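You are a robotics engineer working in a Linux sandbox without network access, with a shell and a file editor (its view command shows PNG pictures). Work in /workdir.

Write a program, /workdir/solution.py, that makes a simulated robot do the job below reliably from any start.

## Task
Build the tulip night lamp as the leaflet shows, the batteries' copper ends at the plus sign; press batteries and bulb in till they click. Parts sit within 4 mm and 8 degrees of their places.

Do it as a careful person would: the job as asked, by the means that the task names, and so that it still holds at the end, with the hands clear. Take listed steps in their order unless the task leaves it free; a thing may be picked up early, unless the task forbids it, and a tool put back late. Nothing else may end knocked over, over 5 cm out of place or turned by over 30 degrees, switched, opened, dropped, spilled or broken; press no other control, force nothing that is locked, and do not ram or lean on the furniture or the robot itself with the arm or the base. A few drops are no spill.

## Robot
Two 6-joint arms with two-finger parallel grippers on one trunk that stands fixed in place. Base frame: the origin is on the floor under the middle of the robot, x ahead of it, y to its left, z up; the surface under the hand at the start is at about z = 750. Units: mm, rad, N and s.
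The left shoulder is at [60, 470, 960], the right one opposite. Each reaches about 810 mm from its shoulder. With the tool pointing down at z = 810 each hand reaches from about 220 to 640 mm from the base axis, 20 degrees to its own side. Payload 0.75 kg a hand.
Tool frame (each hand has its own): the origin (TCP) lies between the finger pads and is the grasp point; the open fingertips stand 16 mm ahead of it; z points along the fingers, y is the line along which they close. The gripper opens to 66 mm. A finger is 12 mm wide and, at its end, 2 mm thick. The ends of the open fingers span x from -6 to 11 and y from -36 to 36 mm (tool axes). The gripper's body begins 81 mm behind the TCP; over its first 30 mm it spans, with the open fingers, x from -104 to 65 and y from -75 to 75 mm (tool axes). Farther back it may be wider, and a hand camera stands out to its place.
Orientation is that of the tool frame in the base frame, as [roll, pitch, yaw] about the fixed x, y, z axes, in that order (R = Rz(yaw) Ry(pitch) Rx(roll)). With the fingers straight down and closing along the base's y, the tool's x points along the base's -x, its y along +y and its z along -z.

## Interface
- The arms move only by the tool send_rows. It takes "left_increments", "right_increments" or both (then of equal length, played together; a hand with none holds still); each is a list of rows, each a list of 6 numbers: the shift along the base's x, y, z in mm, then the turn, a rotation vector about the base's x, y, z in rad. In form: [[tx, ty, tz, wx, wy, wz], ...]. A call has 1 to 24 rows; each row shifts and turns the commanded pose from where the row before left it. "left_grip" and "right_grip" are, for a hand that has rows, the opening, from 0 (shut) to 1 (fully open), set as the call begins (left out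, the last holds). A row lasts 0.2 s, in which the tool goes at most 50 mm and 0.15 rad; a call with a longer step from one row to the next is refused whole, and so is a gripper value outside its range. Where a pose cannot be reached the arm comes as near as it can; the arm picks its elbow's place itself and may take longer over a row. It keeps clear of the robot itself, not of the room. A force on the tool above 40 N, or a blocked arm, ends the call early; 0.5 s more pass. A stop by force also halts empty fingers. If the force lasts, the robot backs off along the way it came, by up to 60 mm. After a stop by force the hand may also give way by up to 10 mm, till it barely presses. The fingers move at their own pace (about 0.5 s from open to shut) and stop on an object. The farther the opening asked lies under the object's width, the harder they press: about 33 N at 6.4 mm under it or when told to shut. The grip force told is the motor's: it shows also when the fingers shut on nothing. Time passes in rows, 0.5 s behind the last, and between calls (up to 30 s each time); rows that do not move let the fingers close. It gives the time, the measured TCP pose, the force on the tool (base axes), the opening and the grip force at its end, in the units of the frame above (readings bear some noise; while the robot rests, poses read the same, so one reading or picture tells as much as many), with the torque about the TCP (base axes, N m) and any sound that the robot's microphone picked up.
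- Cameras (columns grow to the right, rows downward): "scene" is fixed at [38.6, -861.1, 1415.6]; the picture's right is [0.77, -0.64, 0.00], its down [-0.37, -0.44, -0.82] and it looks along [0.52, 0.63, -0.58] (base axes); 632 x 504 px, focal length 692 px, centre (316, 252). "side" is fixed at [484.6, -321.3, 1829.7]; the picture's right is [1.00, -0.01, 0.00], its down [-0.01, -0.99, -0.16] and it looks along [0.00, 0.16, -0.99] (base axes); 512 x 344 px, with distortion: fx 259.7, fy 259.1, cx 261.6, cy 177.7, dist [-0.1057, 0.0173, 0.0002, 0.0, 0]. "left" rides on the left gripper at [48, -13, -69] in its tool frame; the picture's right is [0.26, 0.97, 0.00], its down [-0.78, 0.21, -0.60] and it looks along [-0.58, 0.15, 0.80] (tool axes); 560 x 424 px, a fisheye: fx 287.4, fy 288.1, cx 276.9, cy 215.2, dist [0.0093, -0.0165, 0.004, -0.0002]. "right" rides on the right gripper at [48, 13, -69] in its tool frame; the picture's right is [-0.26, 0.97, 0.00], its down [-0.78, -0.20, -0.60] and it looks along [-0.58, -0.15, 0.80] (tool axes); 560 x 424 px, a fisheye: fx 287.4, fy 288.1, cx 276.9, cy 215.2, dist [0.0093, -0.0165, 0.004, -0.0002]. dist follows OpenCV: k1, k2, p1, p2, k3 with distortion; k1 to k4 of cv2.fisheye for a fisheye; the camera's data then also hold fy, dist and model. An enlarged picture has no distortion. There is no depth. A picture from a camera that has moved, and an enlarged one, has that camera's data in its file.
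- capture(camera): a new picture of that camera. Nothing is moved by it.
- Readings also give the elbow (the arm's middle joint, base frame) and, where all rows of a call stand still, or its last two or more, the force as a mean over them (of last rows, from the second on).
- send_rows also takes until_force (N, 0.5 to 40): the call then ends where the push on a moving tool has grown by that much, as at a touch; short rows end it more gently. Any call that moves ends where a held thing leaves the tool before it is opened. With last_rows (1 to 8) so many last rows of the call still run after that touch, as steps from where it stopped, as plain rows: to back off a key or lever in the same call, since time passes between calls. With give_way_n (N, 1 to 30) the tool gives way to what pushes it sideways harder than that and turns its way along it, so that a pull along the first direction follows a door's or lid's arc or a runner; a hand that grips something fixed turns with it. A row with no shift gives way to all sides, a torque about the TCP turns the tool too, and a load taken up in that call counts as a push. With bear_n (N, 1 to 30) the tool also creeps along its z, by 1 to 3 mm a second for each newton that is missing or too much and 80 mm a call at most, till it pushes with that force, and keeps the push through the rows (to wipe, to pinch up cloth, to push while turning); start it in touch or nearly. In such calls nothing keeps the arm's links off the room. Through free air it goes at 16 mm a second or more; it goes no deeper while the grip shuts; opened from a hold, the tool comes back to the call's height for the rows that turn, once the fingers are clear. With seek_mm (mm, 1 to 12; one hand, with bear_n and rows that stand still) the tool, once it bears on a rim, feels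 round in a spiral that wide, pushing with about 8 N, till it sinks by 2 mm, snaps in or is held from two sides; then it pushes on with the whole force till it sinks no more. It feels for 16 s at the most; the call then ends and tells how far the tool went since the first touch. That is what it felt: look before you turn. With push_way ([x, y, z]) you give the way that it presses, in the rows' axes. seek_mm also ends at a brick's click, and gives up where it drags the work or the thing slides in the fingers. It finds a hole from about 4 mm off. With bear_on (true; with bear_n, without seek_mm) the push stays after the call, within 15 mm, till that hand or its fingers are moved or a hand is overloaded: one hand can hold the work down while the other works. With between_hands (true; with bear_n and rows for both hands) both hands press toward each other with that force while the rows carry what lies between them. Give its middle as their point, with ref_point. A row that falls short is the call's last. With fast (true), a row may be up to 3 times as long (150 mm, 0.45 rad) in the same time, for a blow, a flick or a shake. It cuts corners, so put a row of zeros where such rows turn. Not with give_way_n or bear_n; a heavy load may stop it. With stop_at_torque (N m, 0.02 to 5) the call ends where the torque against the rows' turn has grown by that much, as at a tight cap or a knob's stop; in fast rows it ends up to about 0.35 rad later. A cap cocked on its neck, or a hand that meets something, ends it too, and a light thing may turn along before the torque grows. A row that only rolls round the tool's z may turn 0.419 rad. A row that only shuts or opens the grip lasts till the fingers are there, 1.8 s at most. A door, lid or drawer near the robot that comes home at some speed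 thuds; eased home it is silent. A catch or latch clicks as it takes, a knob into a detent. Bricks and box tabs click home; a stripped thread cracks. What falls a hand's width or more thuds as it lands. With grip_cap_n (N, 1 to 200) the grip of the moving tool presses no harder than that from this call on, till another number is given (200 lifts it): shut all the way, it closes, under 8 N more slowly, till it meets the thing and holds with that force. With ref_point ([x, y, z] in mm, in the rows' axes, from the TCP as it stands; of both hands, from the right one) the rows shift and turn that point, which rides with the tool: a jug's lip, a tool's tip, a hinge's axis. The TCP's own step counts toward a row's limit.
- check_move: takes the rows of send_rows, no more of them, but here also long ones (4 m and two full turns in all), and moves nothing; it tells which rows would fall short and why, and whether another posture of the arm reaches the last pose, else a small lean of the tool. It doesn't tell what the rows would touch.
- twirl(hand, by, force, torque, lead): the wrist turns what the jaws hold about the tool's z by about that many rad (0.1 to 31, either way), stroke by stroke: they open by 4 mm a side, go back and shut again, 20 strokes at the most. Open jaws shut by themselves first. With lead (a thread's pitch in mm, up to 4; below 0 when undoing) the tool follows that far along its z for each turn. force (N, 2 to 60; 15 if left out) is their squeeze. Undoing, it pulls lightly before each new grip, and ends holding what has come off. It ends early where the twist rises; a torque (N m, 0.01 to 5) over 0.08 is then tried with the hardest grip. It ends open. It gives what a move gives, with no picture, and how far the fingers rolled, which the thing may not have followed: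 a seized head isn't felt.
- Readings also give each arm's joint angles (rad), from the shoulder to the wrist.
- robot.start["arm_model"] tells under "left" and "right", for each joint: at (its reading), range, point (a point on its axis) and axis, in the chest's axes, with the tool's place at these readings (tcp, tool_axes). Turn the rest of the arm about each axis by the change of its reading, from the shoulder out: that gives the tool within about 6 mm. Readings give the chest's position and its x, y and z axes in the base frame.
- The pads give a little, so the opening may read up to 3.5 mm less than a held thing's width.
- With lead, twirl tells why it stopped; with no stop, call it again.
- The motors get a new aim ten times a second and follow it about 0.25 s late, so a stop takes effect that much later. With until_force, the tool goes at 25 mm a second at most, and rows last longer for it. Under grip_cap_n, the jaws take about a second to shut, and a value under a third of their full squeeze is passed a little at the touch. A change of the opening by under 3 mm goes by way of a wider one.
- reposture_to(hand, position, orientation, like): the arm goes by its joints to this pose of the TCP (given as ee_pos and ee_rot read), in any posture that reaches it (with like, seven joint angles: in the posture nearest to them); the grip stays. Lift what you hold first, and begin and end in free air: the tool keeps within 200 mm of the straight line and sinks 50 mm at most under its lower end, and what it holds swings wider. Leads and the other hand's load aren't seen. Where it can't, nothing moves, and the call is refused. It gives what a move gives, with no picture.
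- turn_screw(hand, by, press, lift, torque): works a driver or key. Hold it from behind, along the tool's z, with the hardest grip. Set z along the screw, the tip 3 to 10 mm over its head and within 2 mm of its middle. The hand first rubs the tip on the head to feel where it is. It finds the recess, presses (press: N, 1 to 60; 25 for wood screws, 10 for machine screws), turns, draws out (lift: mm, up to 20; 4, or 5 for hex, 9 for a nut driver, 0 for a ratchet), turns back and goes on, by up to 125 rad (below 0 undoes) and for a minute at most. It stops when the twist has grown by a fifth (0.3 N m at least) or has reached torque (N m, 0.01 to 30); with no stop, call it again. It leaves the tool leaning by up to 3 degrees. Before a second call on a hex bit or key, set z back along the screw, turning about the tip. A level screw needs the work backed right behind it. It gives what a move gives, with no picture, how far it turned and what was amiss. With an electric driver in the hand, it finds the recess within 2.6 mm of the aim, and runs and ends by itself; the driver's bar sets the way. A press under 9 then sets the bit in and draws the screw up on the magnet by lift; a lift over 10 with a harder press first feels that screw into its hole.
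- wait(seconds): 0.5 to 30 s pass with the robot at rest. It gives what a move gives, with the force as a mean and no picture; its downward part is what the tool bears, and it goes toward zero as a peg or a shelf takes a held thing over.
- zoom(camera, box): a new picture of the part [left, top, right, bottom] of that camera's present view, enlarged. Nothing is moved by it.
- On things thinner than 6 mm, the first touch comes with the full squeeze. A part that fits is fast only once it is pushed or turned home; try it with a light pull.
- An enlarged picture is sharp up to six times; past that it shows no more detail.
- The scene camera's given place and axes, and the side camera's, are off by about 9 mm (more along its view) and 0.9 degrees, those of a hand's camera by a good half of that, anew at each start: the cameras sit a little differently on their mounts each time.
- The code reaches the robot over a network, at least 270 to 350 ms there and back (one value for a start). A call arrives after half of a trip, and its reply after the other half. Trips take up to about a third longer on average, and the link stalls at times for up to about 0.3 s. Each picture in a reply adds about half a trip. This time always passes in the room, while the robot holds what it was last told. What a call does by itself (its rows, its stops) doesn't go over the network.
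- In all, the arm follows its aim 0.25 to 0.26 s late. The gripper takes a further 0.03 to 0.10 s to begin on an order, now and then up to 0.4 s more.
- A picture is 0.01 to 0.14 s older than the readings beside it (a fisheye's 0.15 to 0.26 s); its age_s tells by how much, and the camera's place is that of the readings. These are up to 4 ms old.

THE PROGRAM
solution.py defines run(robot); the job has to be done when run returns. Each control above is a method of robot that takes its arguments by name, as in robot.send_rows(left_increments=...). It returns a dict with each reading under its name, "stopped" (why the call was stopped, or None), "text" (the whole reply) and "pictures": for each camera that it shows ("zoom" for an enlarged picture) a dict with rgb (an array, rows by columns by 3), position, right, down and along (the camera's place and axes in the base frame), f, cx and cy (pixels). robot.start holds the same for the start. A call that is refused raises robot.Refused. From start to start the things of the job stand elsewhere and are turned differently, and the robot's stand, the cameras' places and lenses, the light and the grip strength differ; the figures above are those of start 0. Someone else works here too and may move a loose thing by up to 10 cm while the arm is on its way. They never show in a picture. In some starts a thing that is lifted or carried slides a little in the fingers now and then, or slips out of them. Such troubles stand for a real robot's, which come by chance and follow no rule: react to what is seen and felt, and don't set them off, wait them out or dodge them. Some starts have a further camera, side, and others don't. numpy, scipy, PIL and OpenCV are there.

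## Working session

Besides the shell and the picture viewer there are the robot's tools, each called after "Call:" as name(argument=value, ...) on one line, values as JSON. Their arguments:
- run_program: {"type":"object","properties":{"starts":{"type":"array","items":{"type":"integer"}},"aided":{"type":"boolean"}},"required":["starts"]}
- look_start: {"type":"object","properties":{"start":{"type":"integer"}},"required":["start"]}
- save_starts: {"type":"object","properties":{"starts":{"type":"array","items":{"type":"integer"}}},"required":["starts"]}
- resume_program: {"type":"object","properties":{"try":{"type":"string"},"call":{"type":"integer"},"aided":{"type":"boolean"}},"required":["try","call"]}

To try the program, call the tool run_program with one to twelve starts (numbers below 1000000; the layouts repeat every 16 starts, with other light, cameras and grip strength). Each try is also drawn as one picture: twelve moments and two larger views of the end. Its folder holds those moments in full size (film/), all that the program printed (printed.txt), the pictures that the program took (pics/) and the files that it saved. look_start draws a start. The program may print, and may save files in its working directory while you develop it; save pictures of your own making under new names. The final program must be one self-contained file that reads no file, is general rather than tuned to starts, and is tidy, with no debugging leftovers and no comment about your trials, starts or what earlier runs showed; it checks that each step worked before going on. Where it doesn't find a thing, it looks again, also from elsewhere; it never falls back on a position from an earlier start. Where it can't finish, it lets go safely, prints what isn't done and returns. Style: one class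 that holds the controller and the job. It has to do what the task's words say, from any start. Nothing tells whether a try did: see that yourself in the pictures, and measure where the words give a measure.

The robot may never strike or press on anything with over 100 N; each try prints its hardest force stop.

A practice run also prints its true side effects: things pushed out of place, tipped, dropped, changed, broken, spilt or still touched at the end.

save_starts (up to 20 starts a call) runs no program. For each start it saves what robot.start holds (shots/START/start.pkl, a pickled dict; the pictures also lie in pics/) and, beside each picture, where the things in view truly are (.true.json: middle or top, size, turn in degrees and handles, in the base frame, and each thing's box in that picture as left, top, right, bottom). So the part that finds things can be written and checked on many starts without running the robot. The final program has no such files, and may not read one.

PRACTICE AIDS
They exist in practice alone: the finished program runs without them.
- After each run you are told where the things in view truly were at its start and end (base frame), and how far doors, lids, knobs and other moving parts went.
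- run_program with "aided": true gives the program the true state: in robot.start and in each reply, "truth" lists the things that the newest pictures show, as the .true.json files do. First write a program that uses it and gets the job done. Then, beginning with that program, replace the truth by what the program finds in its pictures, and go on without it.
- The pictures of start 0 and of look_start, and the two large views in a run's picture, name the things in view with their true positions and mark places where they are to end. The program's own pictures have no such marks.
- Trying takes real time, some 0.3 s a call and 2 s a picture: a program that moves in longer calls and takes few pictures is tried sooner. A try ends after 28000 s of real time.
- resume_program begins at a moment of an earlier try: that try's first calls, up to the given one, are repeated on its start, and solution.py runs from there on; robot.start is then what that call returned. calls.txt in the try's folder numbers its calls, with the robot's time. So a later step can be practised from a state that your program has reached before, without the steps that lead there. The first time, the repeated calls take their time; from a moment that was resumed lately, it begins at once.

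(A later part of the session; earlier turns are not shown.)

```bash
cd /workdir && sed -n 1,520p src/f_job.py
```

```text
# ---------------------------------------------------------------- the job

ERROR_SPREADS = np.array([.012, .012, .012, .05, .05, .05, 4, 4, 4, .01, .01, .01, 5, 5, 1.5])
STOCK = {'tulip': 3, 'deck': 1, 'dome': 1, 'battery': 2, 'bulb': 1, 'ring': 1}
LOOKOUTS = {'left': (260, 70), 'right': (-520, -330, -140)}
LEAFLET_PLACES = [shifted(spin(yaw), (x, y, TABLE))
                  for x, y, yaw in product(range(760, 470, -10), range(-360, 361, 20), (-.2, -.1, 0, .1, .2))]
DOME_SEAT, RING_SEAT = pose(p=Z * 34.7), pose(p=Z * 143)
SURE, FAIR, GONE = .68, .55, .25
FELT = .45
RECKLESS = 90
BENT_ELBOW = .8
FLAT = [3, 3, .1, .001, .001, .01]
ON_TABLE = [4, 4, 3, .007, .007, .015]
LOOSE = [6, 6, 6, .1, .1, .15]
IN_HAND = [1.3, .8, 4, .04, .1, .04]


def new_thing(kind, T):
    return Record(kind=kind, shape=SHAPES[kind], T=T, seat=T, views=[], failures=[], finder=None, misses=0)


def middle_of(thing):
    return apply(thing.T, thing.shape.middle)


def grounded(shape, T):
    """The pose shifted so that the shape's middle is over the origin and its lowest point level with it."""
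    return shifted(T, -np.r_[apply(T, shape.middle)[:2], apply(T, shape.hull)[:, 2].min()])


def resting(thing):
    """The ways a part may next rest on a level surface at the origin; only an overturned ring has more than one."""
    rests = [rest for rest, _ in thing.shape.rests]
    rests = rests[:0:-1] if thing.kind == 'tulip' or thing.kind == 'ring' and thing.T[2, 2] < -.4 else rests[:1]
    return [grounded(thing.shape, np.eye(4) if rest[2, 2] > .9 else rest) for rest in rests]


def slipped(stopped):
    return 'left the tool' in str(stopped)


def misplacement(shape, T, seat):
    """How far, in mm and degrees, a part at T is from a seat."""
    off = inv(seat) @ T
    turn = 0 if shape.turns == ROUND else abs(wrap(yaw_of(off), 2 * np.pi / shape.turns))
    return norm(off[:3, 3]), np.degrees(max(angle(off[:3, 2], Z), turn))


def sits(thing, seat):
    shift, turn = misplacement(thing.shape, thing.T, seat)
    return shift < (2 if HANDLING[thing.kind].push else 4) and turn < (7 if thing.shape.turns == ROUND else 5.5)


class LampBuilder:
    """Moves the arms, keeps track of the things on the table and builds the lamp."""

    def __init__(self, robot):
        self.robot = robot
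        self.arms = [Record(name=hand, shoulder=SHOULDERS[hand], slack=np.zeros(6), error=np.zeros(15), load=None,
                            lag=np.zeros(6), parked=False) for hand in ('right', 'left')]
        self.things = [new_thing('stand', np.eye(4)), new_thing('unseen', np.eye(4))]
        self.lamp, self.sightings, self.discord, self.clicked = [], [], 0, False
        self.floor = 945.
        self.random = np.random.default_rng(0)
        self.read(robot.start)
        for arm, other in zip(self.arms, self.arms[::-1]):
            picture = robot.start['pictures'][arm.name]
            arm.other, arm.lens, arm.size = other, lens_of(picture), picture['rgb'].shape[:2]
            arm.mount, arm.gains = inv(self.tool(arm)) @ camera_of(picture), colour_gains(picture['rgb'])

    # ------------------------------------------------------------ moving

    def read(self, reply):
        self.reply = reply
        self.clicked |= any(sound in str(reply.get('heard')) for sound in ('click', 'snap'))
        for arm in self.arms:
            arm.q, arm.gap = joints_read(arm.name, reply), reply[arm.name + '_finger_gap']
            arm.push, arm.squeeze = reply[arm.name + '_force'][2], reply[arm.name + '_grip_force']

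    def joints(self, arm):
        return arm.q + arm.error[:6]

    def tool(self, arm):
        return forward(arm.shoulder, self.joints(arm))

    def mount(self, arm):
        return arm.mount @ twist(arm.error[6:12])

    def send(self, arm, rows, gap=None, **options):
        """Plays rows on one arm, and sets its opening; gives the reason if they were stopped.

        The robot may report a lightly pinched part as gone while it is still held; the next look settles that.
        """
        if gap is not None:
            options[arm.name + '_grip'] = float(np.clip(gap / OPEN, 0, 1))
        arm.parked, start = False, self.tool(arm)
        for first in range(0, len(rows), 24):
            options[arm.name + '_increments'] = np.round(rows[first:first + 24], 5).tolist()
            self.read(self.robot.send_rows(**options))
            self.trace('send', arm, rows)
            stopped, options = self.reply['stopped'], {}
            if arm.load and (arm.gap < 1.5 or slipped(stopped) and not HANDLING[arm.load.kind].shut):
                self.lose(arm)
            if stopped:
                arm.slack, arm.lag = np.zeros((2, 6))
                return stopped
        arm.lag = arm.lag + np.sum(rows, 0) - step_between(start, self.tool(arm))
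        return None

    def follow(self, arm, path, gap=None):
        """Runs through joint angles; each joint's aim leads by its dead band, so that it does not stick."""
        q, rows = self.joints(arm), []
        aim = forward(arm.shoulder, q + arm.slack)
        for goal in path:
            moves = abs(goal - q) > 1.5e-3
            arm.slack = np.where(moves, np.sign(goal - q) * dead_band(arm.shoulder, goal), arm.slack)
            q, before = np.where(moves, goal, q), aim
            aim = forward(arm.shoulder, q + arm.slack)
            row = step_between(before, aim)
            count = int(max(norm(row[:3]) / 48, norm(row[3:]) / .145)) + 1
            rows += [row / count] * count
        stopped = self.send(arm, rows + [np.zeros(6)], gap)
        if slipped(stopped) and arm.load and path:
            return self.follow(arm, path[norm(path - self.joints(arm), axis=1).argmin() + 1:])
        return stopped

    def line(self, arm, poses, step=10.):
        """Joint angles that take the tool along straight lines through the poses."""
        path = []
        for start, goal in zip(poses, poses[1:]):
            count = int(norm(step_between(start, goal) * [1, 1, 1, 200, 200, 200]) / step) + 1
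            path += [inverse(arm.shoulder, between(start, goal, k / count)) for k in range(1, count + 1)]
        return path

    def rise(self, arm, height):
        start = self.tool(arm)
        return self.follow(arm, self.line(arm, [start, shifted(start, Z * height)]))

    def nudge(self, arm, shift):
        """Shifts the tool without turning it, which the arm does most finely."""
        count = int(norm(shift) / 6) + 1
        stopped = self.send(arm, [np.r_[shift / count, 0, 0, 0]] * count + [np.zeros(6)])
        return None if slipped(stopped) and arm.load else stopped

    def glide(self, arm, goal, point, within):
        """Comes down on a slant until a point that rides with the tool is over the place where the goal puts it.

        A joint that turns back sticks at first, so a goal that has been passed is flown at anew.
        """
        if strain(arm.shoulder, goal, .07) == np.inf:
            return False
        rates, way = slant(arm.shoulder, goal)
        for attempt in range(12):
            now, allowed = self.tool(arm), within * (1 + attempt / 8)
            shift = apply(goal, point) - apply(now, point)
            ahead = (inverse(arm.shoulder, shifted(now, shift - 1.5 * Z)) - self.joints(arm))[:3] / rates
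            skewed = norm(step_between(now, goal)[3:]) > .026 + .003 * attempt
            if np.hypot(*shift[:2]) < allowed and -5 < shift[2] < 3 and not skewed:
                return True
            if skewed or ahead.min() < -2 * within:
                poses = [now, shifted(goal, -np.clip(ahead.max(), 20, 30) * way), shifted(goal, -8 * way)]
                stopped = self.follow(arm, self.line(arm, poses, 7))
            else:
                short = np.clip(.35 * ahead.min(), 0, 4) if norm(shift) > 5 else 0
                stopped = self.nudge(arm, shift - way * short)
            if stopped or arm.push > 9:
                break
        return False

    def sink(self, arm, goal, point, step, force=5):
        """Goes straight down to the goal in steps; gives the height above it at which something held it up."""
        arm.lag, self.clicked = np.zeros(6), False
        left = whole = apply(goal, point) - apply(self.tool(arm), point)
        for _ in range(int(abs(whole[2]) / step) + 5):
            drop = -left[2] / np.ceil(max(-left[2], .1) / step)
            behind = .2 * min(0, whole[2] - left[2] + 30) - arm.lag[2]
            if drop < .7 or behind > (4 if arm.push > force else 13) or self.clicked:
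                break
            stopped = self.nudge(arm, np.r_[np.clip(left[:2], -.25 * drop, .25 * drop), -drop])
            left = apply(goal, point) - apply(self.tool(arm), point)
            if stopped:
                break
        return -left[2]

    def relax(self, arm):
        """Takes back the push that has built up since the tool began to sink."""
        if arm.lag[2] < -1.5:
            self.send(arm, [-arm.lag / 3] * 3)

    def balls(self, arm, gap=None):
        """Balls that fill the gripper, at its opening or the given one, and its load."""
        balls = gripper(arm.name, round(gap or arm.gap))
        if arm.load is None:
            return balls
        skin = apply(arm.held, arm.load.shape.skin)
        return np.vstack([balls, np.c_[skin, np.ones(len(skin))]])

    def besides(self, *things):
        """Everything that stands on the table but these."""
        skip = things + tuple(arm.load for arm in self.arms)
        return [thing for thing in self.things if all(thing is not other for other in skip)]

    def clearance(self, arm, tools, gap=None):
        """For each tool pose, the least gap between the arm with its load and everything else."""
        own = arm_balls(arm.shoulder, tools, self.balls(arm, gap))
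        theirs = arm_balls(arm.other.shoulder, self.tool(arm.other)[None], self.balls(arm.other))[0]
        large, theirs = own[:, own[0, :, 3] > 8, None], theirs[theirs[:, 3] > 8]
        apart = norm(large[..., :3] - theirs[:, :3], axis=3) - large[..., 3] - theirs[:, 3]
        return np.minimum(room(own, self.besides(), self.floor).min(1), apart.min((1, 2)) - 25)

    def raised(self, arm, T, level):
        """The tool's pose lifted to a level, and drawn in as far as that takes."""
        inward = unit((arm.shoulder - T[:3, 3]) * (1, 1, 0))
        poses = np.array([shifted(T, Z * max(0, level - T[2, 3]) + inward * back) for back in range(0, 200, 10)])
        return poses[np.argmax(strain(arm.shoulder, poses) < np.inf)]

    def unfold(self, arm):
        """Bends an elbow that is stretched past straight, which rows cannot do."""
        now = self.tool(arm)
        nearer = shifted(now, 50 * unit((arm.shoulder - now[:3, 3]) * (1, 1, 0)))
        q = inverse(arm.shoulder, self.raised(arm, nearer, now[2, 3] + 20)) - arm.error[:6]
        goal = forward(SHOULDERS[arm.name], q)
        self.read(self.robot.reposture_to(hand=arm.name, position=goal[:3, 3].tolist(),
                                          orientation=Rotation.from_matrix(goal[:3, :3]).as_euler('xyz').tolist(),
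                                          like=np.insert(q * JOINT_SIGNS[arm.name], 2, 0).tolist()))
        self.trace('unfolded', arm.q, q)
        arm.slack = np.zeros(6)

    def travel(self, arm, goal, then=(), gap=None):
        """Goes to a pose through free air, by the lowest way that keeps clear, and then along a path."""
        for _ in range(3):
            if arm.q[2] < LOWEST[2]:
                self.unfold(arm)
        ends, routes = np.array([self.tool(arm), goal]), []
        at_ends = self.clearance(arm, ends, gap)
        for level in range(790, 1200, 25):
            vias = np.array([ends[0], self.raised(arm, ends[0], level), self.raised(arm, goal, level), goal])
            vias = np.clip(inverse(arm.shoulder, vias), LOWEST - .1, HIGHEST + .1)
            path = sweep(arm.shoulder, vias, 28 if arm.load else 40) + [vias[-1]]
            tools = np.array([forward(arm.shoulder, q) for q in path])
            away = norm(tools[:, None, :3, 3] - ends[:, :3, 3], axis=2)
            wanted = np.minimum(25, (at_ends - 2 + .15 * away).min(1))
            routes.append((min(0, (self.clearance(arm, tools, gap) - wanted).min()), -level, path))
            if routes[-1][0] == 0:
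                break
        return self.follow(arm, max(routes)[2] + list(then), gap)

    def fly_in(self, arm, goal, height, gap=None):
        """Travels to a height over the goal and starts down the slant toward it."""
        way = slant(arm.shoulder, goal)[1]
        poses = [shifted(goal, -24 * way + Z * max(0, height - 24)), shifted(goal, -24 * way), shifted(goal, -13 * way)]
        return self.travel(arm, poses[0], self.line(arm, poses, 14), gap)

    def park(self, arm):
        if not arm.parked:
            self.travel(arm, pose(DOWN, (290, arm.shoulder[1] * .92, 1075)))
            arm.parked = True

    # ------------------------------------------------------------ looking

    def look(self, arm, points=None, margin=0.):
        """A view from a hand's camera: the whole of it, or enlarged on some points and a margin around them."""
        view = Record(arm=arm, q=arm.q, lens=arm.lens, T=self.tool(arm) @ self.mount(arm), tints={},
                      mask=finger_mask(arm.lens, self.mount(arm), arm.gap, arm.size))
        if points is None:
            picture = self.robot.capture(camera=arm.name)['pictures'][arm.name]
        else:
            size = np.array(arm.size[::-1])
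            pixels = np.clip(pixels_of(view, points), 0, size)
            spare = arm.lens.f[0] * margin / norm(points.mean(0) - view.T[:3, 3])
            half = np.clip(np.ptp(pixels, axis=0).max() / 2 + spare, 46, 180)
            centre = np.clip((pixels.min(0) + pixels.max(0)) / 2, half, size - half)
            corners = [int(c) for c in np.r_[centre - half, centre + half]]
            picture = self.robot.zoom(camera=arm.name, box=corners)['pictures']['zoom']
            view.lens = lens_of(picture)
            grid = np.stack(np.meshgrid(*(np.arange(n) for n in picture['rgb'].shape[1::-1])), -1)
            view.mask = sample(view.mask, project(arm.lens, rays_of(view, grid) @ view.T[:3, :3]))
        view.tone = cv2.GaussianBlur(picture['rgb'] * arm.gains, (0, 0), .6)
        self.trace('look', view)
        return view

    def look_at(self, arm, things, margin):
        return self.look(arm, np.vstack([apply(thing.T, thing.shape.hull) for thing in things]), margin)

    def hiding(self, thing=None):
        """The shapes that may hide a thing."""
        for arm in self.arms:
            if arm.load:
                arm.load.T = self.tool(arm) @ arm.held
        return [(other.shape, other.T) for other in self.things
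                if other is not thing and other.kind not in ('stand', 'unseen')]

    def vantages(self, arm, point, near, far, aside=0.):
        """Free postures from which the camera sees the point past the fingers, each with its strain and its ray."""
        mount, found = self.mount(arm), []
        heading = np.arctan2(*(point - arm.shoulder)[1::-1])
        ranges = [(-2.6, 2.6), (-.5, 1.), (-.4, .4), (-aside, aside), (-.4 - aside / 4, -.35), (near, far)]
        for yaw, tilt, lean, across, down, reach in self.random.uniform(*np.transpose(ranges), (700, 6)):
            R = rot(Z * (heading + yaw)) @ rot([lean, -tilt, 0]) @ DOWN
            ray = R @ mount[:3, :3] @ unit(np.array([across, down, 1]))
            if ray[2] < -.5:
                found.append(Record(T=pose(R, point - reach * ray - R @ mount[:3, 3]), ray=ray, reach=reach))
        tools = np.array([v.T for v in found])
        for v, q, cost in zip(found, inverse(arm.shoulder, tools), strain(arm.shoulder, tools)):
            v.q, v.cost = q, cost
        gaps = self.clearance(arm, tools, OPEN)
        return [v for v, gap in zip(found, gaps) if gap > 20 and v.cost < 4 and v.q[2] > BENT_ELBOW]

    def survey(self, arms, rounds=3):
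        """Yields whole views of the table from above; each further round strays more from the usual lookouts."""
        for stray, arm in product(np.linspace(0, 1, rounds), arms):
            self.park(arm.other)
            lookouts = sorted(LOOKOUTS[arm.name], key=lambda y: abs(y - self.tool(arm)[1, 3]))
            for y, tilt in product(lookouts, (0, .33, .66)):
                x, across, yaw = self.random.uniform(-1, 1, 3) * stray * (40, 80, .8)
                R = rot(Z * (.2 * np.arctan2(y - arm.shoulder[1], 240) + yaw)) @ rot(-Y * tilt) @ DOWN
                self.travel(arm, pose(R, (310 + 100 * tilt + x, y + across, 1075)), gap=4)
                yield self.look(arm)

    def detect(self, view, kind, thing=None):
        """Looks closely at the likeliest unexplained patches of a kind's colour; gives the best that is one.

        A part that has gone astray may rest in any way, and on top of something.
        """
        shape, others, results = SHAPES[kind], self.hiding(thing), []
        (colour, radius, patch), astray = shape.sign, thing is not None and kind in STOCK and not self.built(thing)
        bases = [other for other in self.besides(thing) if other.kind in ('board', 'foot', 'lamp', 'deck')]
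        for level, (rest, headings) in product((0, 26, 52), shape.rests) if astray else [(0, shape.rests[0])]:
            offset = apply(rest, patch)
            places = [place for place in patches(view, colour, radius, TABLE + level + offset[2])
                      if unexplained(view, place, colour, others)
                      and (not level or room(np.r_[place, shape.radius], bases, 0, 1) < 0)]
            for place in places[:3]:
                starts = [pose(p=place) @ turn @ shifted(rest, -offset) for turn in spins(headings)]
                close = self.look(view.arm, np.vstack([apply(T, shape.hull) for T in starts]), 12 + 12 * astray)
                result = recognise(close, shape, starts, 12 + radius / 4, others, [8, 8, 8, .07, .07, .15],
                                   astray or abs(rest[2, 2]) < .7)
                self.trace('fit', 'detect', new_thing(kind, starts[0]), result)
                buried = kind in STOCK and apply(result.T, shape.hull)[:, 2].min() < TABLE - 14
                if result.share > SURE and not buried:
                    results.append(result)
                    if result.share > .8 or not astray:
                        return result
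        return max(results, key=lambda result: result.share, default=None)

    # ------------------------------------------------------------ calibration

    def camera(self, arm, q, error):
        return forward(SHOULDERS[arm.name] + error[12:], q + error[:6]) @ arm.mount @ twist(error[6:12])

    def mismatch(self, sighting, error, T):
        return sighting.weight @ untwist(inv(self.camera(sighting.arm, sighting.q, error) @ sighting.seen) @ T)

    def adjust(self):
        """Solves for both arms' joint offsets, camera mounts and shoulders, and for the landmarks' places."""
        marks = list({id(s.mark): s.mark for s in self.sightings}.values())

        def unpack(x):
            errors = {arm.name: error for arm, error in zip(self.arms, x[:30].reshape(2, 15) * ERROR_SPREADS)}
            return errors, {id(mark): shifted(spin(yaw), (a, b, TABLE))
                            for mark, (a, b, yaw) in zip(marks, x[30:].reshape(-1, 3))}

        def residuals(x):
            errors, places = unpack(x)
            return np.concatenate([x[:30]] + [self.mismatch(s, errors[s.arm.name], places[id(s.mark)])
                                              for s in self.sightings])

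        start = [arm.error / ERROR_SPREADS for arm in self.arms] + [np.r_[m.T[:2, 3], yaw_of(m.T)] for m in marks]
        solved = least_squares(residuals, np.concatenate(start), method='lm', ftol=1e-4)
        errors, places = unpack(solved.x)
        for arm in self.arms:
            arm.error = errors[arm.name]
            arm.shoulder = SHOULDERS[arm.name] + arm.error[12:]
        for mark in marks:
            mark.T = places[id(mark)]
        self.discord = 2 * solved.cost

    def note_sighting(self, thing, result):
        """Adds a sighting; if it contradicts the arm's earlier ones of that landmark, it replaces them."""
        view, noise = result.view, result.doubt + np.diag([.4] * 3 + [.003] * 3) ** 2
        sighting = Record(arm=view.arm, q=view.q, kind=thing.kind, mark=thing.mark, seen=inv(view.T) @ result.T,
                          weight=np.linalg.cholesky(inv(noise)).T)
        before = self.discord
        self.sightings.append(sighting)
        self.adjust()
        self.trace('sighting', self.discord - before)
        if self.discord > before + 25:
            self.sightings = [s for s in self.sightings if s.arm is not view.arm or s.kind != thing.kind] + [sighting]
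            sighting.mark = thing.mark = Record(T=result.T)
            self.adjust()
        thing.T = thing.mark.T

    def sensitivity(self, arm, q, T):
        """How a sighting of a landmark at T changes with each of the arm's errors and with the landmark's place."""
        weight, steps = np.diag([2.] * 3 + [200.] * 3), np.diag(ERROR_SPREADS)[:12] / 1000
        sighting = Record(arm=arm, q=q, seen=inv(self.camera(arm, q, arm.error)) @ T, weight=weight)
        return np.array([self.mismatch(sighting, arm.error + step, T) * 1000 for step in steps]
                        + [weight[i] * size for i, size in ((0, 100), (1, 100), (5, 1))]).T

    def landmark(self, arm, kind):
        """Finds a large thing before the arm is calibrated."""
        for view in self.survey([arm]):
            result = self.detect(view, kind)
            if result:
                thing = new_thing(kind, result.T)
                thing.mark = Record(T=result.T)
                self.note_sighting(thing, result)
                return thing
        raise RuntimeError(f'the {kind} was not found')

    def calibrate(self, arm, thing, count):
        """Looks at a landmark from so many postures that tell most about the arm's errors; tells whether it could."""
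        for _ in range(count + 7):
            rates = [self.sensitivity(arm, s.q, s.mark.T) for s in self.sightings if s.arm is arm]
            doubt = inv(np.eye(15) + sum(J.T @ J for J in rates))
            options = [v for v in self.vantages(arm, thing.T[:3, 3], 230, 450, .5)
                       if thing.T[0, 3] + v.ray[0] * 90 / v.ray[2] > 270]
            for v in options:
                J = self.sensitivity(arm, v.q - arm.error[:6], thing.T)
                v.spread = J @ doubt @ J.T
                v.worth = np.linalg.slogdet(np.eye(6) + v.spread)[1] - .6 * abs(v.q - self.joints(arm)).max()
            if not options:
                continue
            best = max(options, key=lambda v: v.worth)
            fresh = not any(s.arm is arm and s.mark is thing.mark for s in self.sightings)
            error = np.clip(np.sqrt(np.trace(best.spread[:3, :3])), 25 if fresh else 8, 45)
            self.travel(arm, best.T)
            view, spreads = self.look_at(arm, [thing], error), [error] * 3 + [error / 200] * 3
            result = recognise(view, thing.shape, [thing.T], error, [], spreads)
            self.trace('fit', 'cal', thing, result)
            if result.share < SURE:
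                result = self.detect(self.look(arm), thing.kind)
            if result:
                self.note_sighting(thing, result)
            if sum(s.arm is arm and s.mark is thing.mark for s in self.sightings) >= count:
                return True
        return False

    # ------------------------------------------------------------ finding things

    def take_stock(self):
        """Calibrates both arms, with a landmark that both have seen, and finds everything on the table."""
        right, left = self.arms
        self.foot = self.landmark(right, 'foot')
        self.calibrate(right, self.foot, 6)
        self.board = self.landmark(left, 'board')
        self.calibrate(left, self.board, 4)
        if not self.calibrate(left, self.foot, 2):
            self.park(left)
            self.calibrate(right, self.board, 2)
        self.foot.T, self.board.T = self.foot.mark.T, self.board.mark.T
        leaflet, scores = new_thing('leaflet', LEAFLET_PLACES[0]), 0
        self.lamp = [self.foot]
        self.things += [self.foot, self.board, leaflet] + [new_thing('tulip', self.board.T @ pose(p=p)) for p in RACK]
        for view in self.survey([left, right]):
            scores += likeness(coarser(view, leaflet.T[:3, 3], 4), leaflet.shape, LEAFLET_PLACES, 10)
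            leaflet.T = LEAFLET_PLACES[np.argmax(scores)]
            for kind in STOCK:
                while kind in self.missing() and (result := self.detect(view, kind)):
                    self.things.append(new_thing(kind, result.T))
            if not self.missing():
                break
        else:
            raise RuntimeError('not found: ' + ', '.join(self.missing()))
        self.things = [thing for thing in self.things if thing.kind != 'unseen']
        self.floor = TABLE + 12
        self.find(self.foot)

    def of_kind(self, kind):
        return [thing for thing in self.things if thing.kind == kind]

    def missing(self):
        return [kind for kind, count in STOCK.items() if len(self.of_kind(kind)) < count]

    def put(self, thing, T):
        """Notes a thing's pose, with the least turn that its symmetry allows; the parts of the lamp keep together."""
        T = max(T @ np.array(spins(thing.shape.turns)), key=lambda P: (P * thing.T)[:3, :3].sum())
        change = T @ inv(thing.T)
        for part in self.lamp if self.built(thing) else [thing]:
            part.T = change @ part.T

    def built(self, thing):
        return any(thing is part for part in self.lamp)

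    def track(self, view, thing, error):
        """Refines the pose of a thing that is about where it was; tells whether it is, or None if in doubt."""
        spreads = ON_TABLE if self.built(thing) else FLAT if thing is self.board else LOOSE
        fits = (fit([view] + thing.views, thing.shape, T, error, spreads, self.hiding(thing)) for T in swayed(thing.T))
        result = next(fits)
        if thing.kind == 'tulip' and result.share < .78:
            result = max([result, *fits], key=lambda r: r.share)
        self.trace('fit', 'track', thing, result)
        if result.share > FAIR:
            self.put(thing, result.T)
            return True
        return False if result.share < GONE and result.count > 25 else None

    def face(self, thing):
        """Brings a free camera close over a thing, with a clear line of sight from a new side."""
        point, options = middle_of(thing), []
        near, steep = 110 + thing.shape.radius, {'foot': .97, 'tulip': .7}.get(thing.kind, .85)
        for far, arm in product((90, 260), [arm for arm in self.arms if arm.load is None]):
            for v in self.vantages(arm, point, near, near + far) if far == 90 or not options else []:
                line = point - v.ray * np.linspace(thing.shape.radius, v.reach, 16)[:, None]
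                cone = np.c_[line, np.linspace(.6 * thing.shape.radius, 5, 16)]
                hidden = room(cone, self.besides(thing), 0).min() < 0
                stale = sum(5 * max(0, .9 - angle(v.ray, point - view.T[:3, 3])) + (view.arm is not arm)
                            for view in thing.views)
                effort = .3 * v.cost + .4 * abs(v.q - self.joints(arm)).max() + arm.parked + (arm.name == 'left')
                options.append((effort + 6 * abs(v.ray[2] + steep) + 4 * hidden + stale + v.reach / 100, arm, v))
        if not options:
            raise RuntimeError(f'the {thing.kind} is out of sight')
        _, arm, best = min(options, key=lambda option: option[0])
        self.park(arm.other)
        self.travel(arm, best.T, gap=OPEN)
        thing.finder = arm
        return arm
```

```bash
cd /workdir && sed -n 520,1020p src/f_job.py; cat src/g_run.py
```

```text
    def find(self, thing):
        """Makes sure where a thing is, a slim one from two sides, and searches the table if it is not there.

        After a doubtful first look, it looks at the same place from another side.
        """
        thing.views, searched = [], False
        for attempt in range(7):
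            view = self.look_at(self.face(thing), [thing], 20)
            thing.views = [view]
            result = recognise(view, thing.shape, [thing.T], 12, self.hiding(thing), LOOSE, not self.built(thing))
            self.trace('fit', 'find', thing, result)
            if result.share > SURE - .035 * attempt:
                self.put(thing, result.T)
                if np.ptp(thing.shape.hull[:, 0]) > 50:
                    return thing.views.clear()
                view = self.look_at(self.face(thing), [thing], 14)
                if self.track(view, thing, 8):
                    return thing.views.append(view)
            elif attempt == 0 and result.share > GONE:
                continue
            result = self.detect(self.look(view.arm), thing.kind, thing)
            if searched and not result:
                views = self.survey([arm for arm in self.arms if arm.load is None], 2)
                result = next(filter(None, (self.detect(view, thing.kind, thing) for view in views)), None)
                if not result:
                    break
            if result:
                self.put(thing, result.T)
                thing.views = []
            searched = True
        raise RuntimeError(f'the {thing.kind} was lost')

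    def find_lamp(self, busy):
        """Has the other arm find the foot anew, and then the dome or else the deck, whose holes tell the heading."""
        self.park(busy)
        self.find(self.foot)
        for part in [part for part in self.lamp if part.kind in ('deck', 'dome')][-1:]:
            self.find(part)
        self.park(busy.other)

    # ------------------------------------------------------------ planning a move

    def ease(self, thing, T, height, skew=0.):
        """For each arm and hold: its cost with the part at T and height mm above, the tool's pose and the opening.

        With a skew, the fingers come down askew around the thick of a lying part and turn it as they close.
        Holds that have failed cost more; once the part was not where it was expected, so does the arm that did not
        find it.
        """
        ways, things = HANDLING[thing.kind].holds, self.besides(thing)
        if thing.shape.turns == ROUND:
            T = pose(frame(T[:3, 2], Z + .01 * X), T[:3, 3])
        turns, skews = np.array(spins(thing.shape.turns)), [skew * (hold.width == ways[0].width) for hold in ways]
        tools = np.vstack([swung(T, apply(T, hold.point), T[:3, 0] * by) @ turns @ hold.T
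                           for hold, by in zip(ways, skews)])
        gaps = [min(OPEN, hold.gap + 32 * abs(np.tan(by))) for hold, by in zip(ways, skews)]
        found = []
        for arm in self.arms:
            costs = strain(arm.shoulder, tools) + strain(arm.shoulder, shifted(tools, Z * height)) + 8 * abs(skew)
            costs += thing.misses * (arm is not thing.finder)
            costs[(tools[:, 2, 2] > .05) | (abs(tools[:, 2, 1]) > .45)] = np.inf
            usable = np.flatnonzero(costs < np.inf)
            if len(usable):
                own = np.array([gripper(arm.name, round(gap)) for gap in gaps])[usable // len(turns)]
                balls = arm_balls(arm.shoulder, tools[usable], own)
                sizes = balls[..., 3]
                costs[usable] += 3 * np.maximum(0, .2 * sizes - room(balls, things, enough=10)).max(1)
                costs[usable] += 4 * np.max([np.maximum(0, 1 - room(balls + (0, 0, lift, 0), things) / (3 + .6 * sizes))
                                             for lift in (4, 35)], (0, 2)) ** 2
            for hold, gap, row, options in zip(ways, gaps, np.split(costs, len(ways)), np.split(tools, len(ways))):
                cost = row.min() + sum(1 + plan.cost / 5 for plan in thing.failures
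                                       if plan.arm is arm and np.array_equal(plan.hold.T, hold.T))
                found.append(Record(arm=arm, hold=hold, gap=gap, cost=cost, tool=options[row.argmin()]))
        return found

    def free_spots(self, thing):
        """Yields spots of the table or the board with room for a part: four for both arms, then two for the right."""
        edge = min(apply(large.T, large.shape.hull)[:, 0].min() for large in (self.foot, self.board))
        extent = norm(apply(resting(thing)[-1], thing.shape.hull)[:, :2], axis=1).max()
        grid = np.stack(np.broadcast_arrays(np.arange(edge - 9, 595, 3)[:, None], np.arange(-333, 334, 3), TABLE), -1)
        grid[..., 2] += 8 * (abs(apply(inv(self.board.T), grid)[..., :2]) < (115, 80)).all(-1)
        free = room(np.insert(grid + 3 * Z, 3, 0, -1), self.besides(thing), 0, 3) > 1
        spare = 3 * distance_transform_edt(np.pad(free, 1))[1:-1:2, 1:-1:2] - extent
        spots, spare = grid[::2, ::2][spare > 4], spare[spare > 4]
        tall = room(np.insert(spots + 95 * Z, 3, 0, -1), self.besides(thing), 0, 160)
        right, left = (norm(spots[:, :2] - SHOULDERS[arm.name][:2], axis=1) for arm in self.arms)
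        shared = .7 * np.minimum(tall, 110) - np.maximum(np.maximum(right, left), 560)
        merit = 3 * np.minimum(spare, 12)
        for handiness in [shared] * 4 + [tall - np.maximum(right, 420)] * 2:
            spot = spots[np.argmax(merit + handiness)]
            yield spot
            merit[norm(spots - spot, axis=1) < 60] -= 1000

    def stopovers(self, thing):
        """Poses in which a part could rest on the free spots."""
        return [shifted(turn @ rest, spot) for rest in resting(thing) for spot in self.free_spots(thing)
                for turn in spins(6)]

    def choose(self, thing, goal, taking=None):
        """How to move a part next: straight to its goal, or first to a stopover if that is much easier.

        Awkward holds cost more at the goal. Ways of taking it that are given are good for the move to a stopover
        only. A stopover at which the ring is not yet upright is rated by the holds that turn it further.
        """
        style = HANDLING[thing.kind]

        def plan(taking, placing, final, extra=0.):
            a, b = min(zip(taking, placing), key=lambda pair: pair[0].cost + pair[1].cost + pair[0].hold.cost)
            return Record(arm=a.arm, hold=a.hold, gap=a.gap, cost=a.cost + b.cost + a.hold.cost + extra, final=final,
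                          grasp=inv(thing.T) @ a.tool, goal=b.tool @ inv(a.hold.T))

        here, placing = self.ease(thing, thing.T, style.reach_in + 25), self.ease(thing, goal, style.hover)
        for way in placing:
            way.cost += 3 * max(0, way.hold.cost - 7)
        best, taking = plan(here, placing, True), taking or here
        if best.cost < 6:
            return best
        if min(way.cost for way in taking) > 5 and not style.soft and abs(thing.T[2, 2]) < .5:
            askew = [self.ease(thing, thing.T, style.reach_in + 25, skew) for skew in (-1, -.7, -.35, .35, .7, 1)]
            taking = [min(ways, key=lambda way: way.cost) for ways in zip(taking, *askew)]
        least = min(way.cost for way in taking) + min(way.cost + way.hold.cost for way in placing) + 3
        for via in self.stopovers(thing):
            if best.cost < least + 2:
                break
            there = self.ease(thing, via, style.hover)
            onward = plan(there, placing, True).cost
            if thing.kind == 'ring' and via[2, 2] < .5:
                onward = 15 * (1 - via[2, 2]) + min(way.cost for way in there if way.hold.T[2, 2] < -.9 * via[2, 2])
            best = min(best, plan(taking, there, False, onward + 3), key=lambda p: p.cost)
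        return best

    # ------------------------------------------------------------ handling a part

    def grip(self, arm, style, gap):
        """Brings the fingers to an opening, and orders it anew if a stop by force has halted them."""
        stopped = self.send(arm, np.zeros((6, 6)), gap, grip_cap_n=style.squeeze)
        if stopped:
            self.send(arm, np.zeros((8, 6)), None if slipped(stopped) else gap)

    def take_hold(self, thing, plan):
        """Closes the fingers on a part; gives the things on which it stands, or None if it was not gripped.

        Fingers that are held up beside the part are narrowed and go on.
        """
        arm, hold, style = plan.arm, plan.hold, HANDLING[thing.kind]
        before, pads = thing.T, apply(inv(hold.T), hold.point)
        self.park(arm.other)
        stopped = self.fly_in(arm, shifted(thing.T @ plan.grasp, Z * style.reach_in), 30, plan.gap)
        view = self.look_at(arm, [thing], 10)
        seen = not stopped and self.track(view, thing, 4)
        if not stopped and (seen is False or max(misplacement(thing.shape, thing.T, before)) > 10):
            thing.misses += 1
            return None
        bases = [other for other in self.besides(thing)
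                 if room(np.r_[thing.T[:3, 3], 0], [other], 0) < 3 and self.track(view, other, 5)]
        goal = thing.T @ plan.grasp
        over = seen and self.glide(arm, shifted(goal, Z * style.reach_in), pads, 1.)
        left = self.sink(arm, goal, pads, 10 if plan.cost < 15 else 4) if over else np.inf
        if 3 < left < 8:
            self.send(arm, np.zeros((3, 6)), hold.width + 1.5)
            left = self.sink(arm, goal, pads, 4)
            self.trace('narrowed', left)
        if left < 3:
            thing.views = []
            self.grip(arm, style, hold.width * style.shut)
            if -3 < hold.width - arm.gap < style.give:
                held = inv(self.tool(arm)) @ goal @ inv(hold.T)
                arm.load, arm.held = thing, shifted(held, -Y * apply(held, hold.point)[1])
                return bases
            self.send(arm, np.zeros((4, 6)), plan.gap)
        thing.failures.append(plan)
        self.rise(arm, 40)
        return None

    def pick(self, thing, plan):
        """Takes hold of a part and lifts it; tells whether it is in the hand.

        A part that has slid out past the fingertips is put back before it falls.
        """
        arm, bases = plan.arm, self.take_hold(thing, plan)
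        if bases is None:
            return False
        start = self.tool(arm)
        self.lift(arm, bases)
        if self.aim(arm, plan.hold) and apply(arm.held, plan.hold.point)[2] > FINGERTIP + 4:
            self.trace('putback')
            self.sink(arm, start, np.zeros(3), 6)
            self.relax(arm)
            self.lose(arm)
        if arm.load is None:
            thing.failures.append(plan)
            self.send(arm, np.zeros((4, 6)), plan.gap)
            self.rise(arm, 40)
        return arm.load is not None

    def set_right(self, thing, plan):
        """Presses home a part that stands loose in its seat, or turns one that is askew; tells whether it clicked."""
        arm, style = plan.arm, HANDLING[thing.kind]
        if self.take_hold(thing, plan) is None:
            return False
        if style.push:
            self.press(arm, arm.held[:3, 3], style.push)
            self.relax(arm)
        else:
            axis = self.tool(arm)[:3, 2]
            turn = wrap(yaw_of(plan.goal) - yaw_of(thing.T), 2 * np.pi / thing.shape.turns) / axis[2]
            self.send(arm, [np.r_[0, 0, 0, axis * turn / 6]] * 6 + [np.zeros(6)])
        self.let_go(arm, thing, plan.hold.gap)
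        thing.failures.append(plan)
        return self.clicked

    def push_home(self, ring, dome, seat):
        """Pushes down a ring that hangs on the knob, with a fingertip on each of two sides that are level."""
        options = []
        for arm, hold in product(self.arms, STRADDLES):
            above = shifted(dome.T @ seat @ hold.T, 30 * Z)
            options.append((strain(arm.shoulder, above) + hold.cost + 15 * abs(above[:, 1] @ ring.T[:, 2]), arm, hold))
        _, arm, hold = min(options, key=lambda option: option[0])
        tips = apply(inv(hold.T), hold.point)
        self.park(arm.other)
        self.fly_in(arm, shifted(dome.T @ seat @ hold.T, 24 * Z), 30, hold.gap)
        seen = self.track(self.look_at(arm, [ring, dome], 8), dome, 4)
        if seen and self.glide(arm, shifted(dome.T @ seat @ hold.T, 24 * Z), tips, 1.):
            self.sink(arm, dome.T @ seat @ hold.T, tips, 6, 12)
            self.trace('pushed', self.left)
            self.relax(arm)
            ring.T = dome.T @ seat
        self.rise(arm, 45)

    def lift(self, arm, bases, tight=False):
        """Lifts the part in the hand, and puts it back if one of the bases on which it stood comes along.

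        After a tight fit they must be seen to stay. A standing tulip is first set upright, or it would jam in its hole.
        """
        start, T = self.tool(arm), self.tool(arm) @ arm.held
        upright = swung(start, apply(T, Z * 10), np.cross(T[:3, 2], Z) * (arm.load.kind == 'tulip' and T[2, 2] > .9))
        self.follow(arm, self.line(arm, [start, upright, shifted(upright, Z * 45)]))
        if arm.load and bases:
            self.hiding()
            view = self.look_at(arm, [arm.load], 10)
            stayed = [self.track(view, base, 5) for base in bases]
            if False in stayed or tight and not all(stayed):
                self.follow(arm, self.line(arm, [self.tool(arm), upright]))
                self.let_go(arm, arm.load, min(OPEN, arm.gap + 22))

    def lose(self, arm):
        """Notes that the part has left the hand; it is taken to be on its seat if that is near, else on the table."""
        if arm.load is None:
            return
        thing, arm.load = arm.load, None
        thing.T = self.tool(arm) @ arm.held
        if norm((thing.T - thing.seat)[:2, 3]) < 45:
            thing.T = thing.seat
        else:
            thing.T = shifted(grounded(thing.shape, thing.T), np.r_[middle_of(thing)[:2], TABLE])
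        self.trace('lost', thing.kind, thing.T[:3, 3])

    def measure(self, arm, hold, view):
        """Measures the part in the hand; tells whether it was recognised.

        If its outline fits badly, it is sought as if it had slid or swung between the fingers. It has to fit
        better if the fingers do not feel it.
        """
        thing, shape = arm.load, arm.load.shape
        others = self.hiding(thing)
        if HANDLING[thing.kind].soft:
            shape = squashed(shape, arm.held[1, :3], np.clip(arm.gap / hold.width, .4, 1))
        pinch, across = apply(thing.T, hold.point), self.tool(arm)[:3, 1]
        pivot = pose(frame(arm.held[2, :3] - thing.T[2, :3], arm.held[0, :3]), hold.point)
        results = [fit([view], shape, thing.T, 4, IN_HAND, others, pivot)]
        if results[0].share < .85:
            starts = [shifted(swung(thing.T, pinch, across * a), Z * z) for a in (-.06, .06) for z in (-6, 0, 6)]
            results += [fit([view], shape, T, 5, IN_HAND, others, pivot) for T in starts]
        if max(result.share for result in results) < SURE:
            starts = search(view, shape, [swung(thing.T, pinch, across * a) for a in np.arange(-8, 9) * .08], 9, 3)
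            results += [fit([view], shape, T, 4, LOOSE, others, pivot) for T in starts]
        result = max(results, key=lambda r: r.share + r.even + .14 * (r is results[0]))
        self.trace('fit', 'held' if result is results[0] else 'slid', thing, result)
        recognised = result.share > (.5 if arm.squeeze > FELT else SURE)
        if recognised:
            thing.T = onto_stem_end(view, result.T, pinch, others) if thing.kind == 'tulip' else result.T
            arm.held = inv(self.tool(arm)) @ thing.T
            self.trace('tip', thing.T[:3, 3] - result.T[:3, 3])
        return recognised

    def aim(self, arm, hold, anchor=None, error=2.5):
        """Looks at the part in the hand and at the anchor below it; tells whether both are where they should be.

        An anchor that is hard to see is trusted, and one that is gone is sought with the free hand. A part that
        is neither seen nor felt is lost.
        """
        if arm.load is None:
            return False
        self.hiding()
        view = self.look_at(arm, [arm.load] + [anchor] * bool(anchor), 8)
        if anchor and self.track(view, anchor, error) is False:
            self.rise(arm, HANDLING[arm.load.kind].hover)
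            self.find_lamp(arm)
            return False
        measured = self.measure(arm, hold, view)
        if not measured and arm.squeeze < FELT:
            self.lose(arm)
        return measured

    def press(self, arm, point, most):
        """Presses down at a point that rides with the tool, harder and harder until it clicks."""
        J = jacobian(arm.shoulder, self.joints(arm), apply(self.tool(arm), point))
        row = jacobian(arm.shoulder, self.joints(arm)) @ (J.T @ np.r_[-2.5 * Z, 0, 0, 0] / STIFFNESS)
        for _ in range(0, most, 5):
            if self.clicked or self.send(arm, [row, row, np.zeros(6)]):
                break

    def target(self, plan, height):
        """The tool's pose at which the part in the hand is so high above its seat."""
        seat = plan.anchor.T @ plan.seat if plan.anchor else plan.seat
        return shifted(seat @ inv(plan.arm.held), Z * height)

    def steer(self, plan, height, within):
        return self.glide(plan.arm, self.target(plan, height), apply(plan.arm.held, plan.lead), within)

    def lower(self, plan, height, step):
        return self.sink(plan.arm, self.target(plan, height), apply(plan.arm.held, plan.lead), step)

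    def line_up(self, plan, style):
        """Carries the part in the hand to where it can go straight down; tells whether it is there."""
        arm, hold, anchor, top = plan.arm, plan.hold, plan.anchor, style.mouth or style.entry
        if anchor is None:
            stopped = self.fly_in(arm, self.target(plan, style.entry), 30)
            self.aim(arm, hold)
            return not stopped and arm.load and self.steer(plan, style.entry, 3)
        if self.fly_in(arm, self.target(plan, top), style.hover - top) or not self.aim(arm, hold, anchor, 5):
            return False
        if style.mouth and not (self.steer(plan, top, 3) and self.lower(plan, style.entry + 20, 16) < 3
                                and self.aim(arm, hold, anchor, 4)):
            return False
        return (self.steer(plan, style.entry + 7, 3) and self.aim(arm, hold, anchor)
                and self.steer(plan, style.entry, style.within) and (not style.catch or self.thread(plan, style)))

    def thread(self, plan, style):
        """Eases the ring onto the knob; if its rim catches, the seat is shifted toward the side that rises."""
        arm, hold, dome = plan.arm, plan.hold, plan.anchor
        if not (self.aim(arm, hold, dome) and self.steer(plan, style.entry, 1.3 * style.within)):
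            return False
        for height in (style.catch + 2, style.catch - 2):
            self.lower(plan, height, 4)
            if not self.aim(arm, hold, dome):
                return False
            off = inv(dome.T @ plan.seat) @ self.tool(arm) @ arm.held
            self.trace('stage', height, off[:3, 3], 57.3 * off[:2, 2])
            if norm(off[:2, 2]) > .12:
                plan.seat = plan.seat @ pose(p=-unit(off[:3, 2] * (1, 1, 0)))
                self.lift(arm, [dome], tight=True)
                return False
        return True

    def settle(self, plan, style, shape):
        """Lowers the part in the hand onto its seat, and presses it if it has to click; tells whether it is down."""
        arm, hold, anchor = plan.arm, plan.hold, plan.anchor

        def entered():
            return (self.tool(arm) @ arm.held)[2, 3] < (self.target(plan, style.entry - 5) @ arm.held)[2, 3]

        left = self.lower(plan, style.stop, 6)
        self.trace('sunk', self.left + style.stop)
        if anchor and style.push and (entered() or self.aim(arm, hold, anchor) and entered()):
            self.press(arm, arm.held[:3, 3], style.push)
        self.relax(arm)
        known = self.clicked or self.aim(arm, hold, anchor) or arm.load and not anchor
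        shift, turn = misplacement(shape, self.tool(arm) @ arm.held, self.target(plan, 0) @ arm.held)
        self.trace('seated', known, shift, turn, self.clicked)
        down = shift < (1.5 if style.push else 4) if anchor else min(shift, left) < 6
        return self.clicked or known and turn < 10 and down or anchor and shift < style.catch

    def place(self, thing, plan, anchor):
        """Carries the part in the hand to its goal and lets go; tells whether it got there, else lays it down.

        The goal is a seat on the anchor or, with no anchor, a spot on the table.
        """
        arm, style = plan.arm, HANDLING[thing.kind]
        plan.anchor, plan.seat = anchor, inv(anchor.T) @ plan.goal if anchor else plan.goal
        plan.lead = np.zeros(3) if anchor else thing.shape.middle
        for attempt in range(5 if anchor else 3):
            if self.line_up(plan, style) and self.settle(plan, style, thing.shape):
                self.let_go(arm, thing, plan.hold.gap)
                return True
            self.rise(arm, max(0, self.target(plan, style.hover)[2, 3] - self.tool(arm)[2, 3]))
            if arm.load is None:
                return False
            if anchor and attempt == 2:
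                self.find_lamp(arm)
        thing.failures.append(plan)
        self.set_down(arm)
        return False

    def let_go(self, arm, thing, gap):
        arm.load, thing.T = None, self.tool(arm) @ arm.held
        self.send(arm, np.zeros((4, 6)), gap)
        self.rise(arm, HANDLING[thing.kind].reach_in + 25)

    def set_down(self, arm):
        """Lays the part in the hand on a free spot, the way it rests there if the hold allows that, and lets go."""
        thing, now = arm.load, grounded(arm.load.shape, self.tool(arm) @ arm.held)
        at_rest = [via @ turn for via in self.stopovers(thing) for turn in spins(thing.shape.turns)]
        as_is = [shifted(turn @ now, spot) for spot in self.free_spots(thing) for turn in spins(6)]
        tools = np.array(at_rest + as_is) @ inv(arm.held)
        gaps = room(arm_balls(arm.shoulder, tools, gripper(arm.name, round(arm.gap) + 10)), self.besides()).min(1)
        costs = strain(arm.shoulder, tools) - np.minimum(gaps, 2) + 9 * (abs(tools[:, 2, 1]) > .45)
        costs[len(at_rest):] += 6
        goal, lead = tools[costs.argmin()], apply(arm.held, thing.shape.middle)
        self.fly_in(arm, shifted(goal, 12 * Z), 40)
        self.sink(arm, shifted(goal, -12 * Z), lead, 5)
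        self.relax(arm)
        self.let_go(arm, thing, min(OPEN, arm.gap + 24))

    def install(self, thing, anchor, seat):
        """Brings a part to its seat, given in the anchor's frame, and checks that it sits there."""
        for _ in range(12):
            thing.seat = anchor.T @ seat
            self.find(thing)
            if sits(thing, anchor.T @ seat) or self.advance(thing, anchor, seat):
                thing.views = []
                return self.lamp.append(thing)
        raise RuntimeError(f'the {thing.kind} is not in its place')

    def advance(self, thing, anchor, seat):
        """Makes the next move that takes a part toward its seat; tells whether it is known to be there."""
        style, off = HANDLING[thing.kind], thing.T[:3, 3] - apply(anchor.T, seat[:3, 3])
        hangs = norm(off[:2]) < 8 and off[2] > 1 and thing.T[2, 2] > .92
        if hangs and 3 < off[2] < style.catch + 3:
            self.push_home(thing, anchor, seat)
            return False
        plan = self.choose(thing, anchor.T @ seat)
        self.trace('plan', thing, plan)
        if plan.cost > RECKLESS:
            raise RuntimeError(f'the {thing.kind} cannot be reached safely')
        shift, turn = misplacement(thing.shape, thing.T, plan.goal)
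        if hangs and style.push and shift < style.entry - 5 or thing.shape.turns != ROUND and shift < 3 and turn < 25:
            return self.set_right(thing, plan)
        moved = self.pick(thing, plan) and self.place(thing, plan, anchor if plan.final else None)
        return moved and plan.final and self.check(plan.arm, thing, anchor, seat)

    def check(self, arm, thing, anchor, seat):
        """Whether a part that was just let go has clicked, or is seen on its seat."""
        thing.T = anchor.T @ seat
        view = self.look_at(arm, [thing, anchor], 8)
        anchored = self.track(view, anchor, 6) is not False
        thing.T = anchor.T @ seat
        seen = self.clicked or anchored and self.track(view, thing, 4)
        self.trace('checked', seen, *misplacement(thing.shape, thing.T, anchor.T @ seat))
        return seen and sits(thing, anchor.T @ seat)

    def make_room(self, ring, most):
        """Moves the ring away if it could hardly be taken once the dome is on, unless that costs more than most."""
        dome, height = new_thing('dome', self.foot.T @ DOME_SEAT), HANDLING['ring'].reach_in + 25
        ring.views = []
        for _ in range(3):
            taking = self.ease(ring, ring.T, height)
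            self.things.append(dome)
            later = self.ease(ring, ring.T, height)
            cramped = min(way.cost for way in later) > min(way.cost for way in taking) + 3
            plan = cramped and self.choose(ring, dome.T @ RING_SEAT, taking)
            self.things.pop()
            if not plan or plan.final or plan.cost > most:
                return
            if ring.views and self.pick(ring, plan) and self.place(ring, plan, None):
                return
            self.find(ring)

    # ------------------------------------------------------------ the leaflet's steps

    def loose(self, kind):
        """The part of a kind that is farthest from the foot and not yet in the lamp."""
        parts = [thing for thing in self.of_kind(kind) if not self.built(thing)]
        return max(parts, key=lambda thing: norm(middle_of(thing) - middle_of(self.foot)))

    def build(self):
        self.take_stock()
        for y in (-21, 21):
            self.install(self.loose('battery'), self.foot, pose(frame(X, Z), (0, y, 19.2)))
        deck, dome, ring = (self.loose(kind) for kind in ('deck', 'dome', 'ring'))
        self.install(deck, self.foot, pose(p=Z * 30))
        self.foot.kind, self.foot.shape = 'lamp', SHAPES['lamp']
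        self.install(self.loose('bulb'), deck, pose(p=Z * 10))
        self.make_room(ring, 15)
        for hole in sorted(DECK_HOLES, key=lambda hole: -norm(apply(deck.T, hole) - SHOULDERS['right'])):
            self.install(self.loose('tulip'), deck, pose(p=hole + Z * 6))
        self.make_room(ring, RECKLESS)
        self.install(dome, self.foot, DOME_SEAT)
        dome.T = pose(frame(dome.T[:3, 2], self.foot.T[:3, 0]), dome.T[:3, 3])
        self.install(ring, dome, RING_SEAT)

    def retire(self):
        """Sets down whatever is still held, and takes the hands away."""
        for arm in self.arms:
            if arm.load:
                self.set_down(arm)
            self.park(arm)

    def undone(self):
        return [kind for kind, count in STOCK.items() if sum(part.kind == kind for part in self.lamp) < count]

def run(robot):
    builder = LampBuilder(robot)
    try:
        builder.build()
    except Exception as trouble:
        print(f'Stopped: {trouble}. Not in the lamp: {", ".join(builder.undone())}.')
    try:
        builder.retire()
    except Exception as trouble:
        print(f'The hands could not be taken away: {trouble}.')
```

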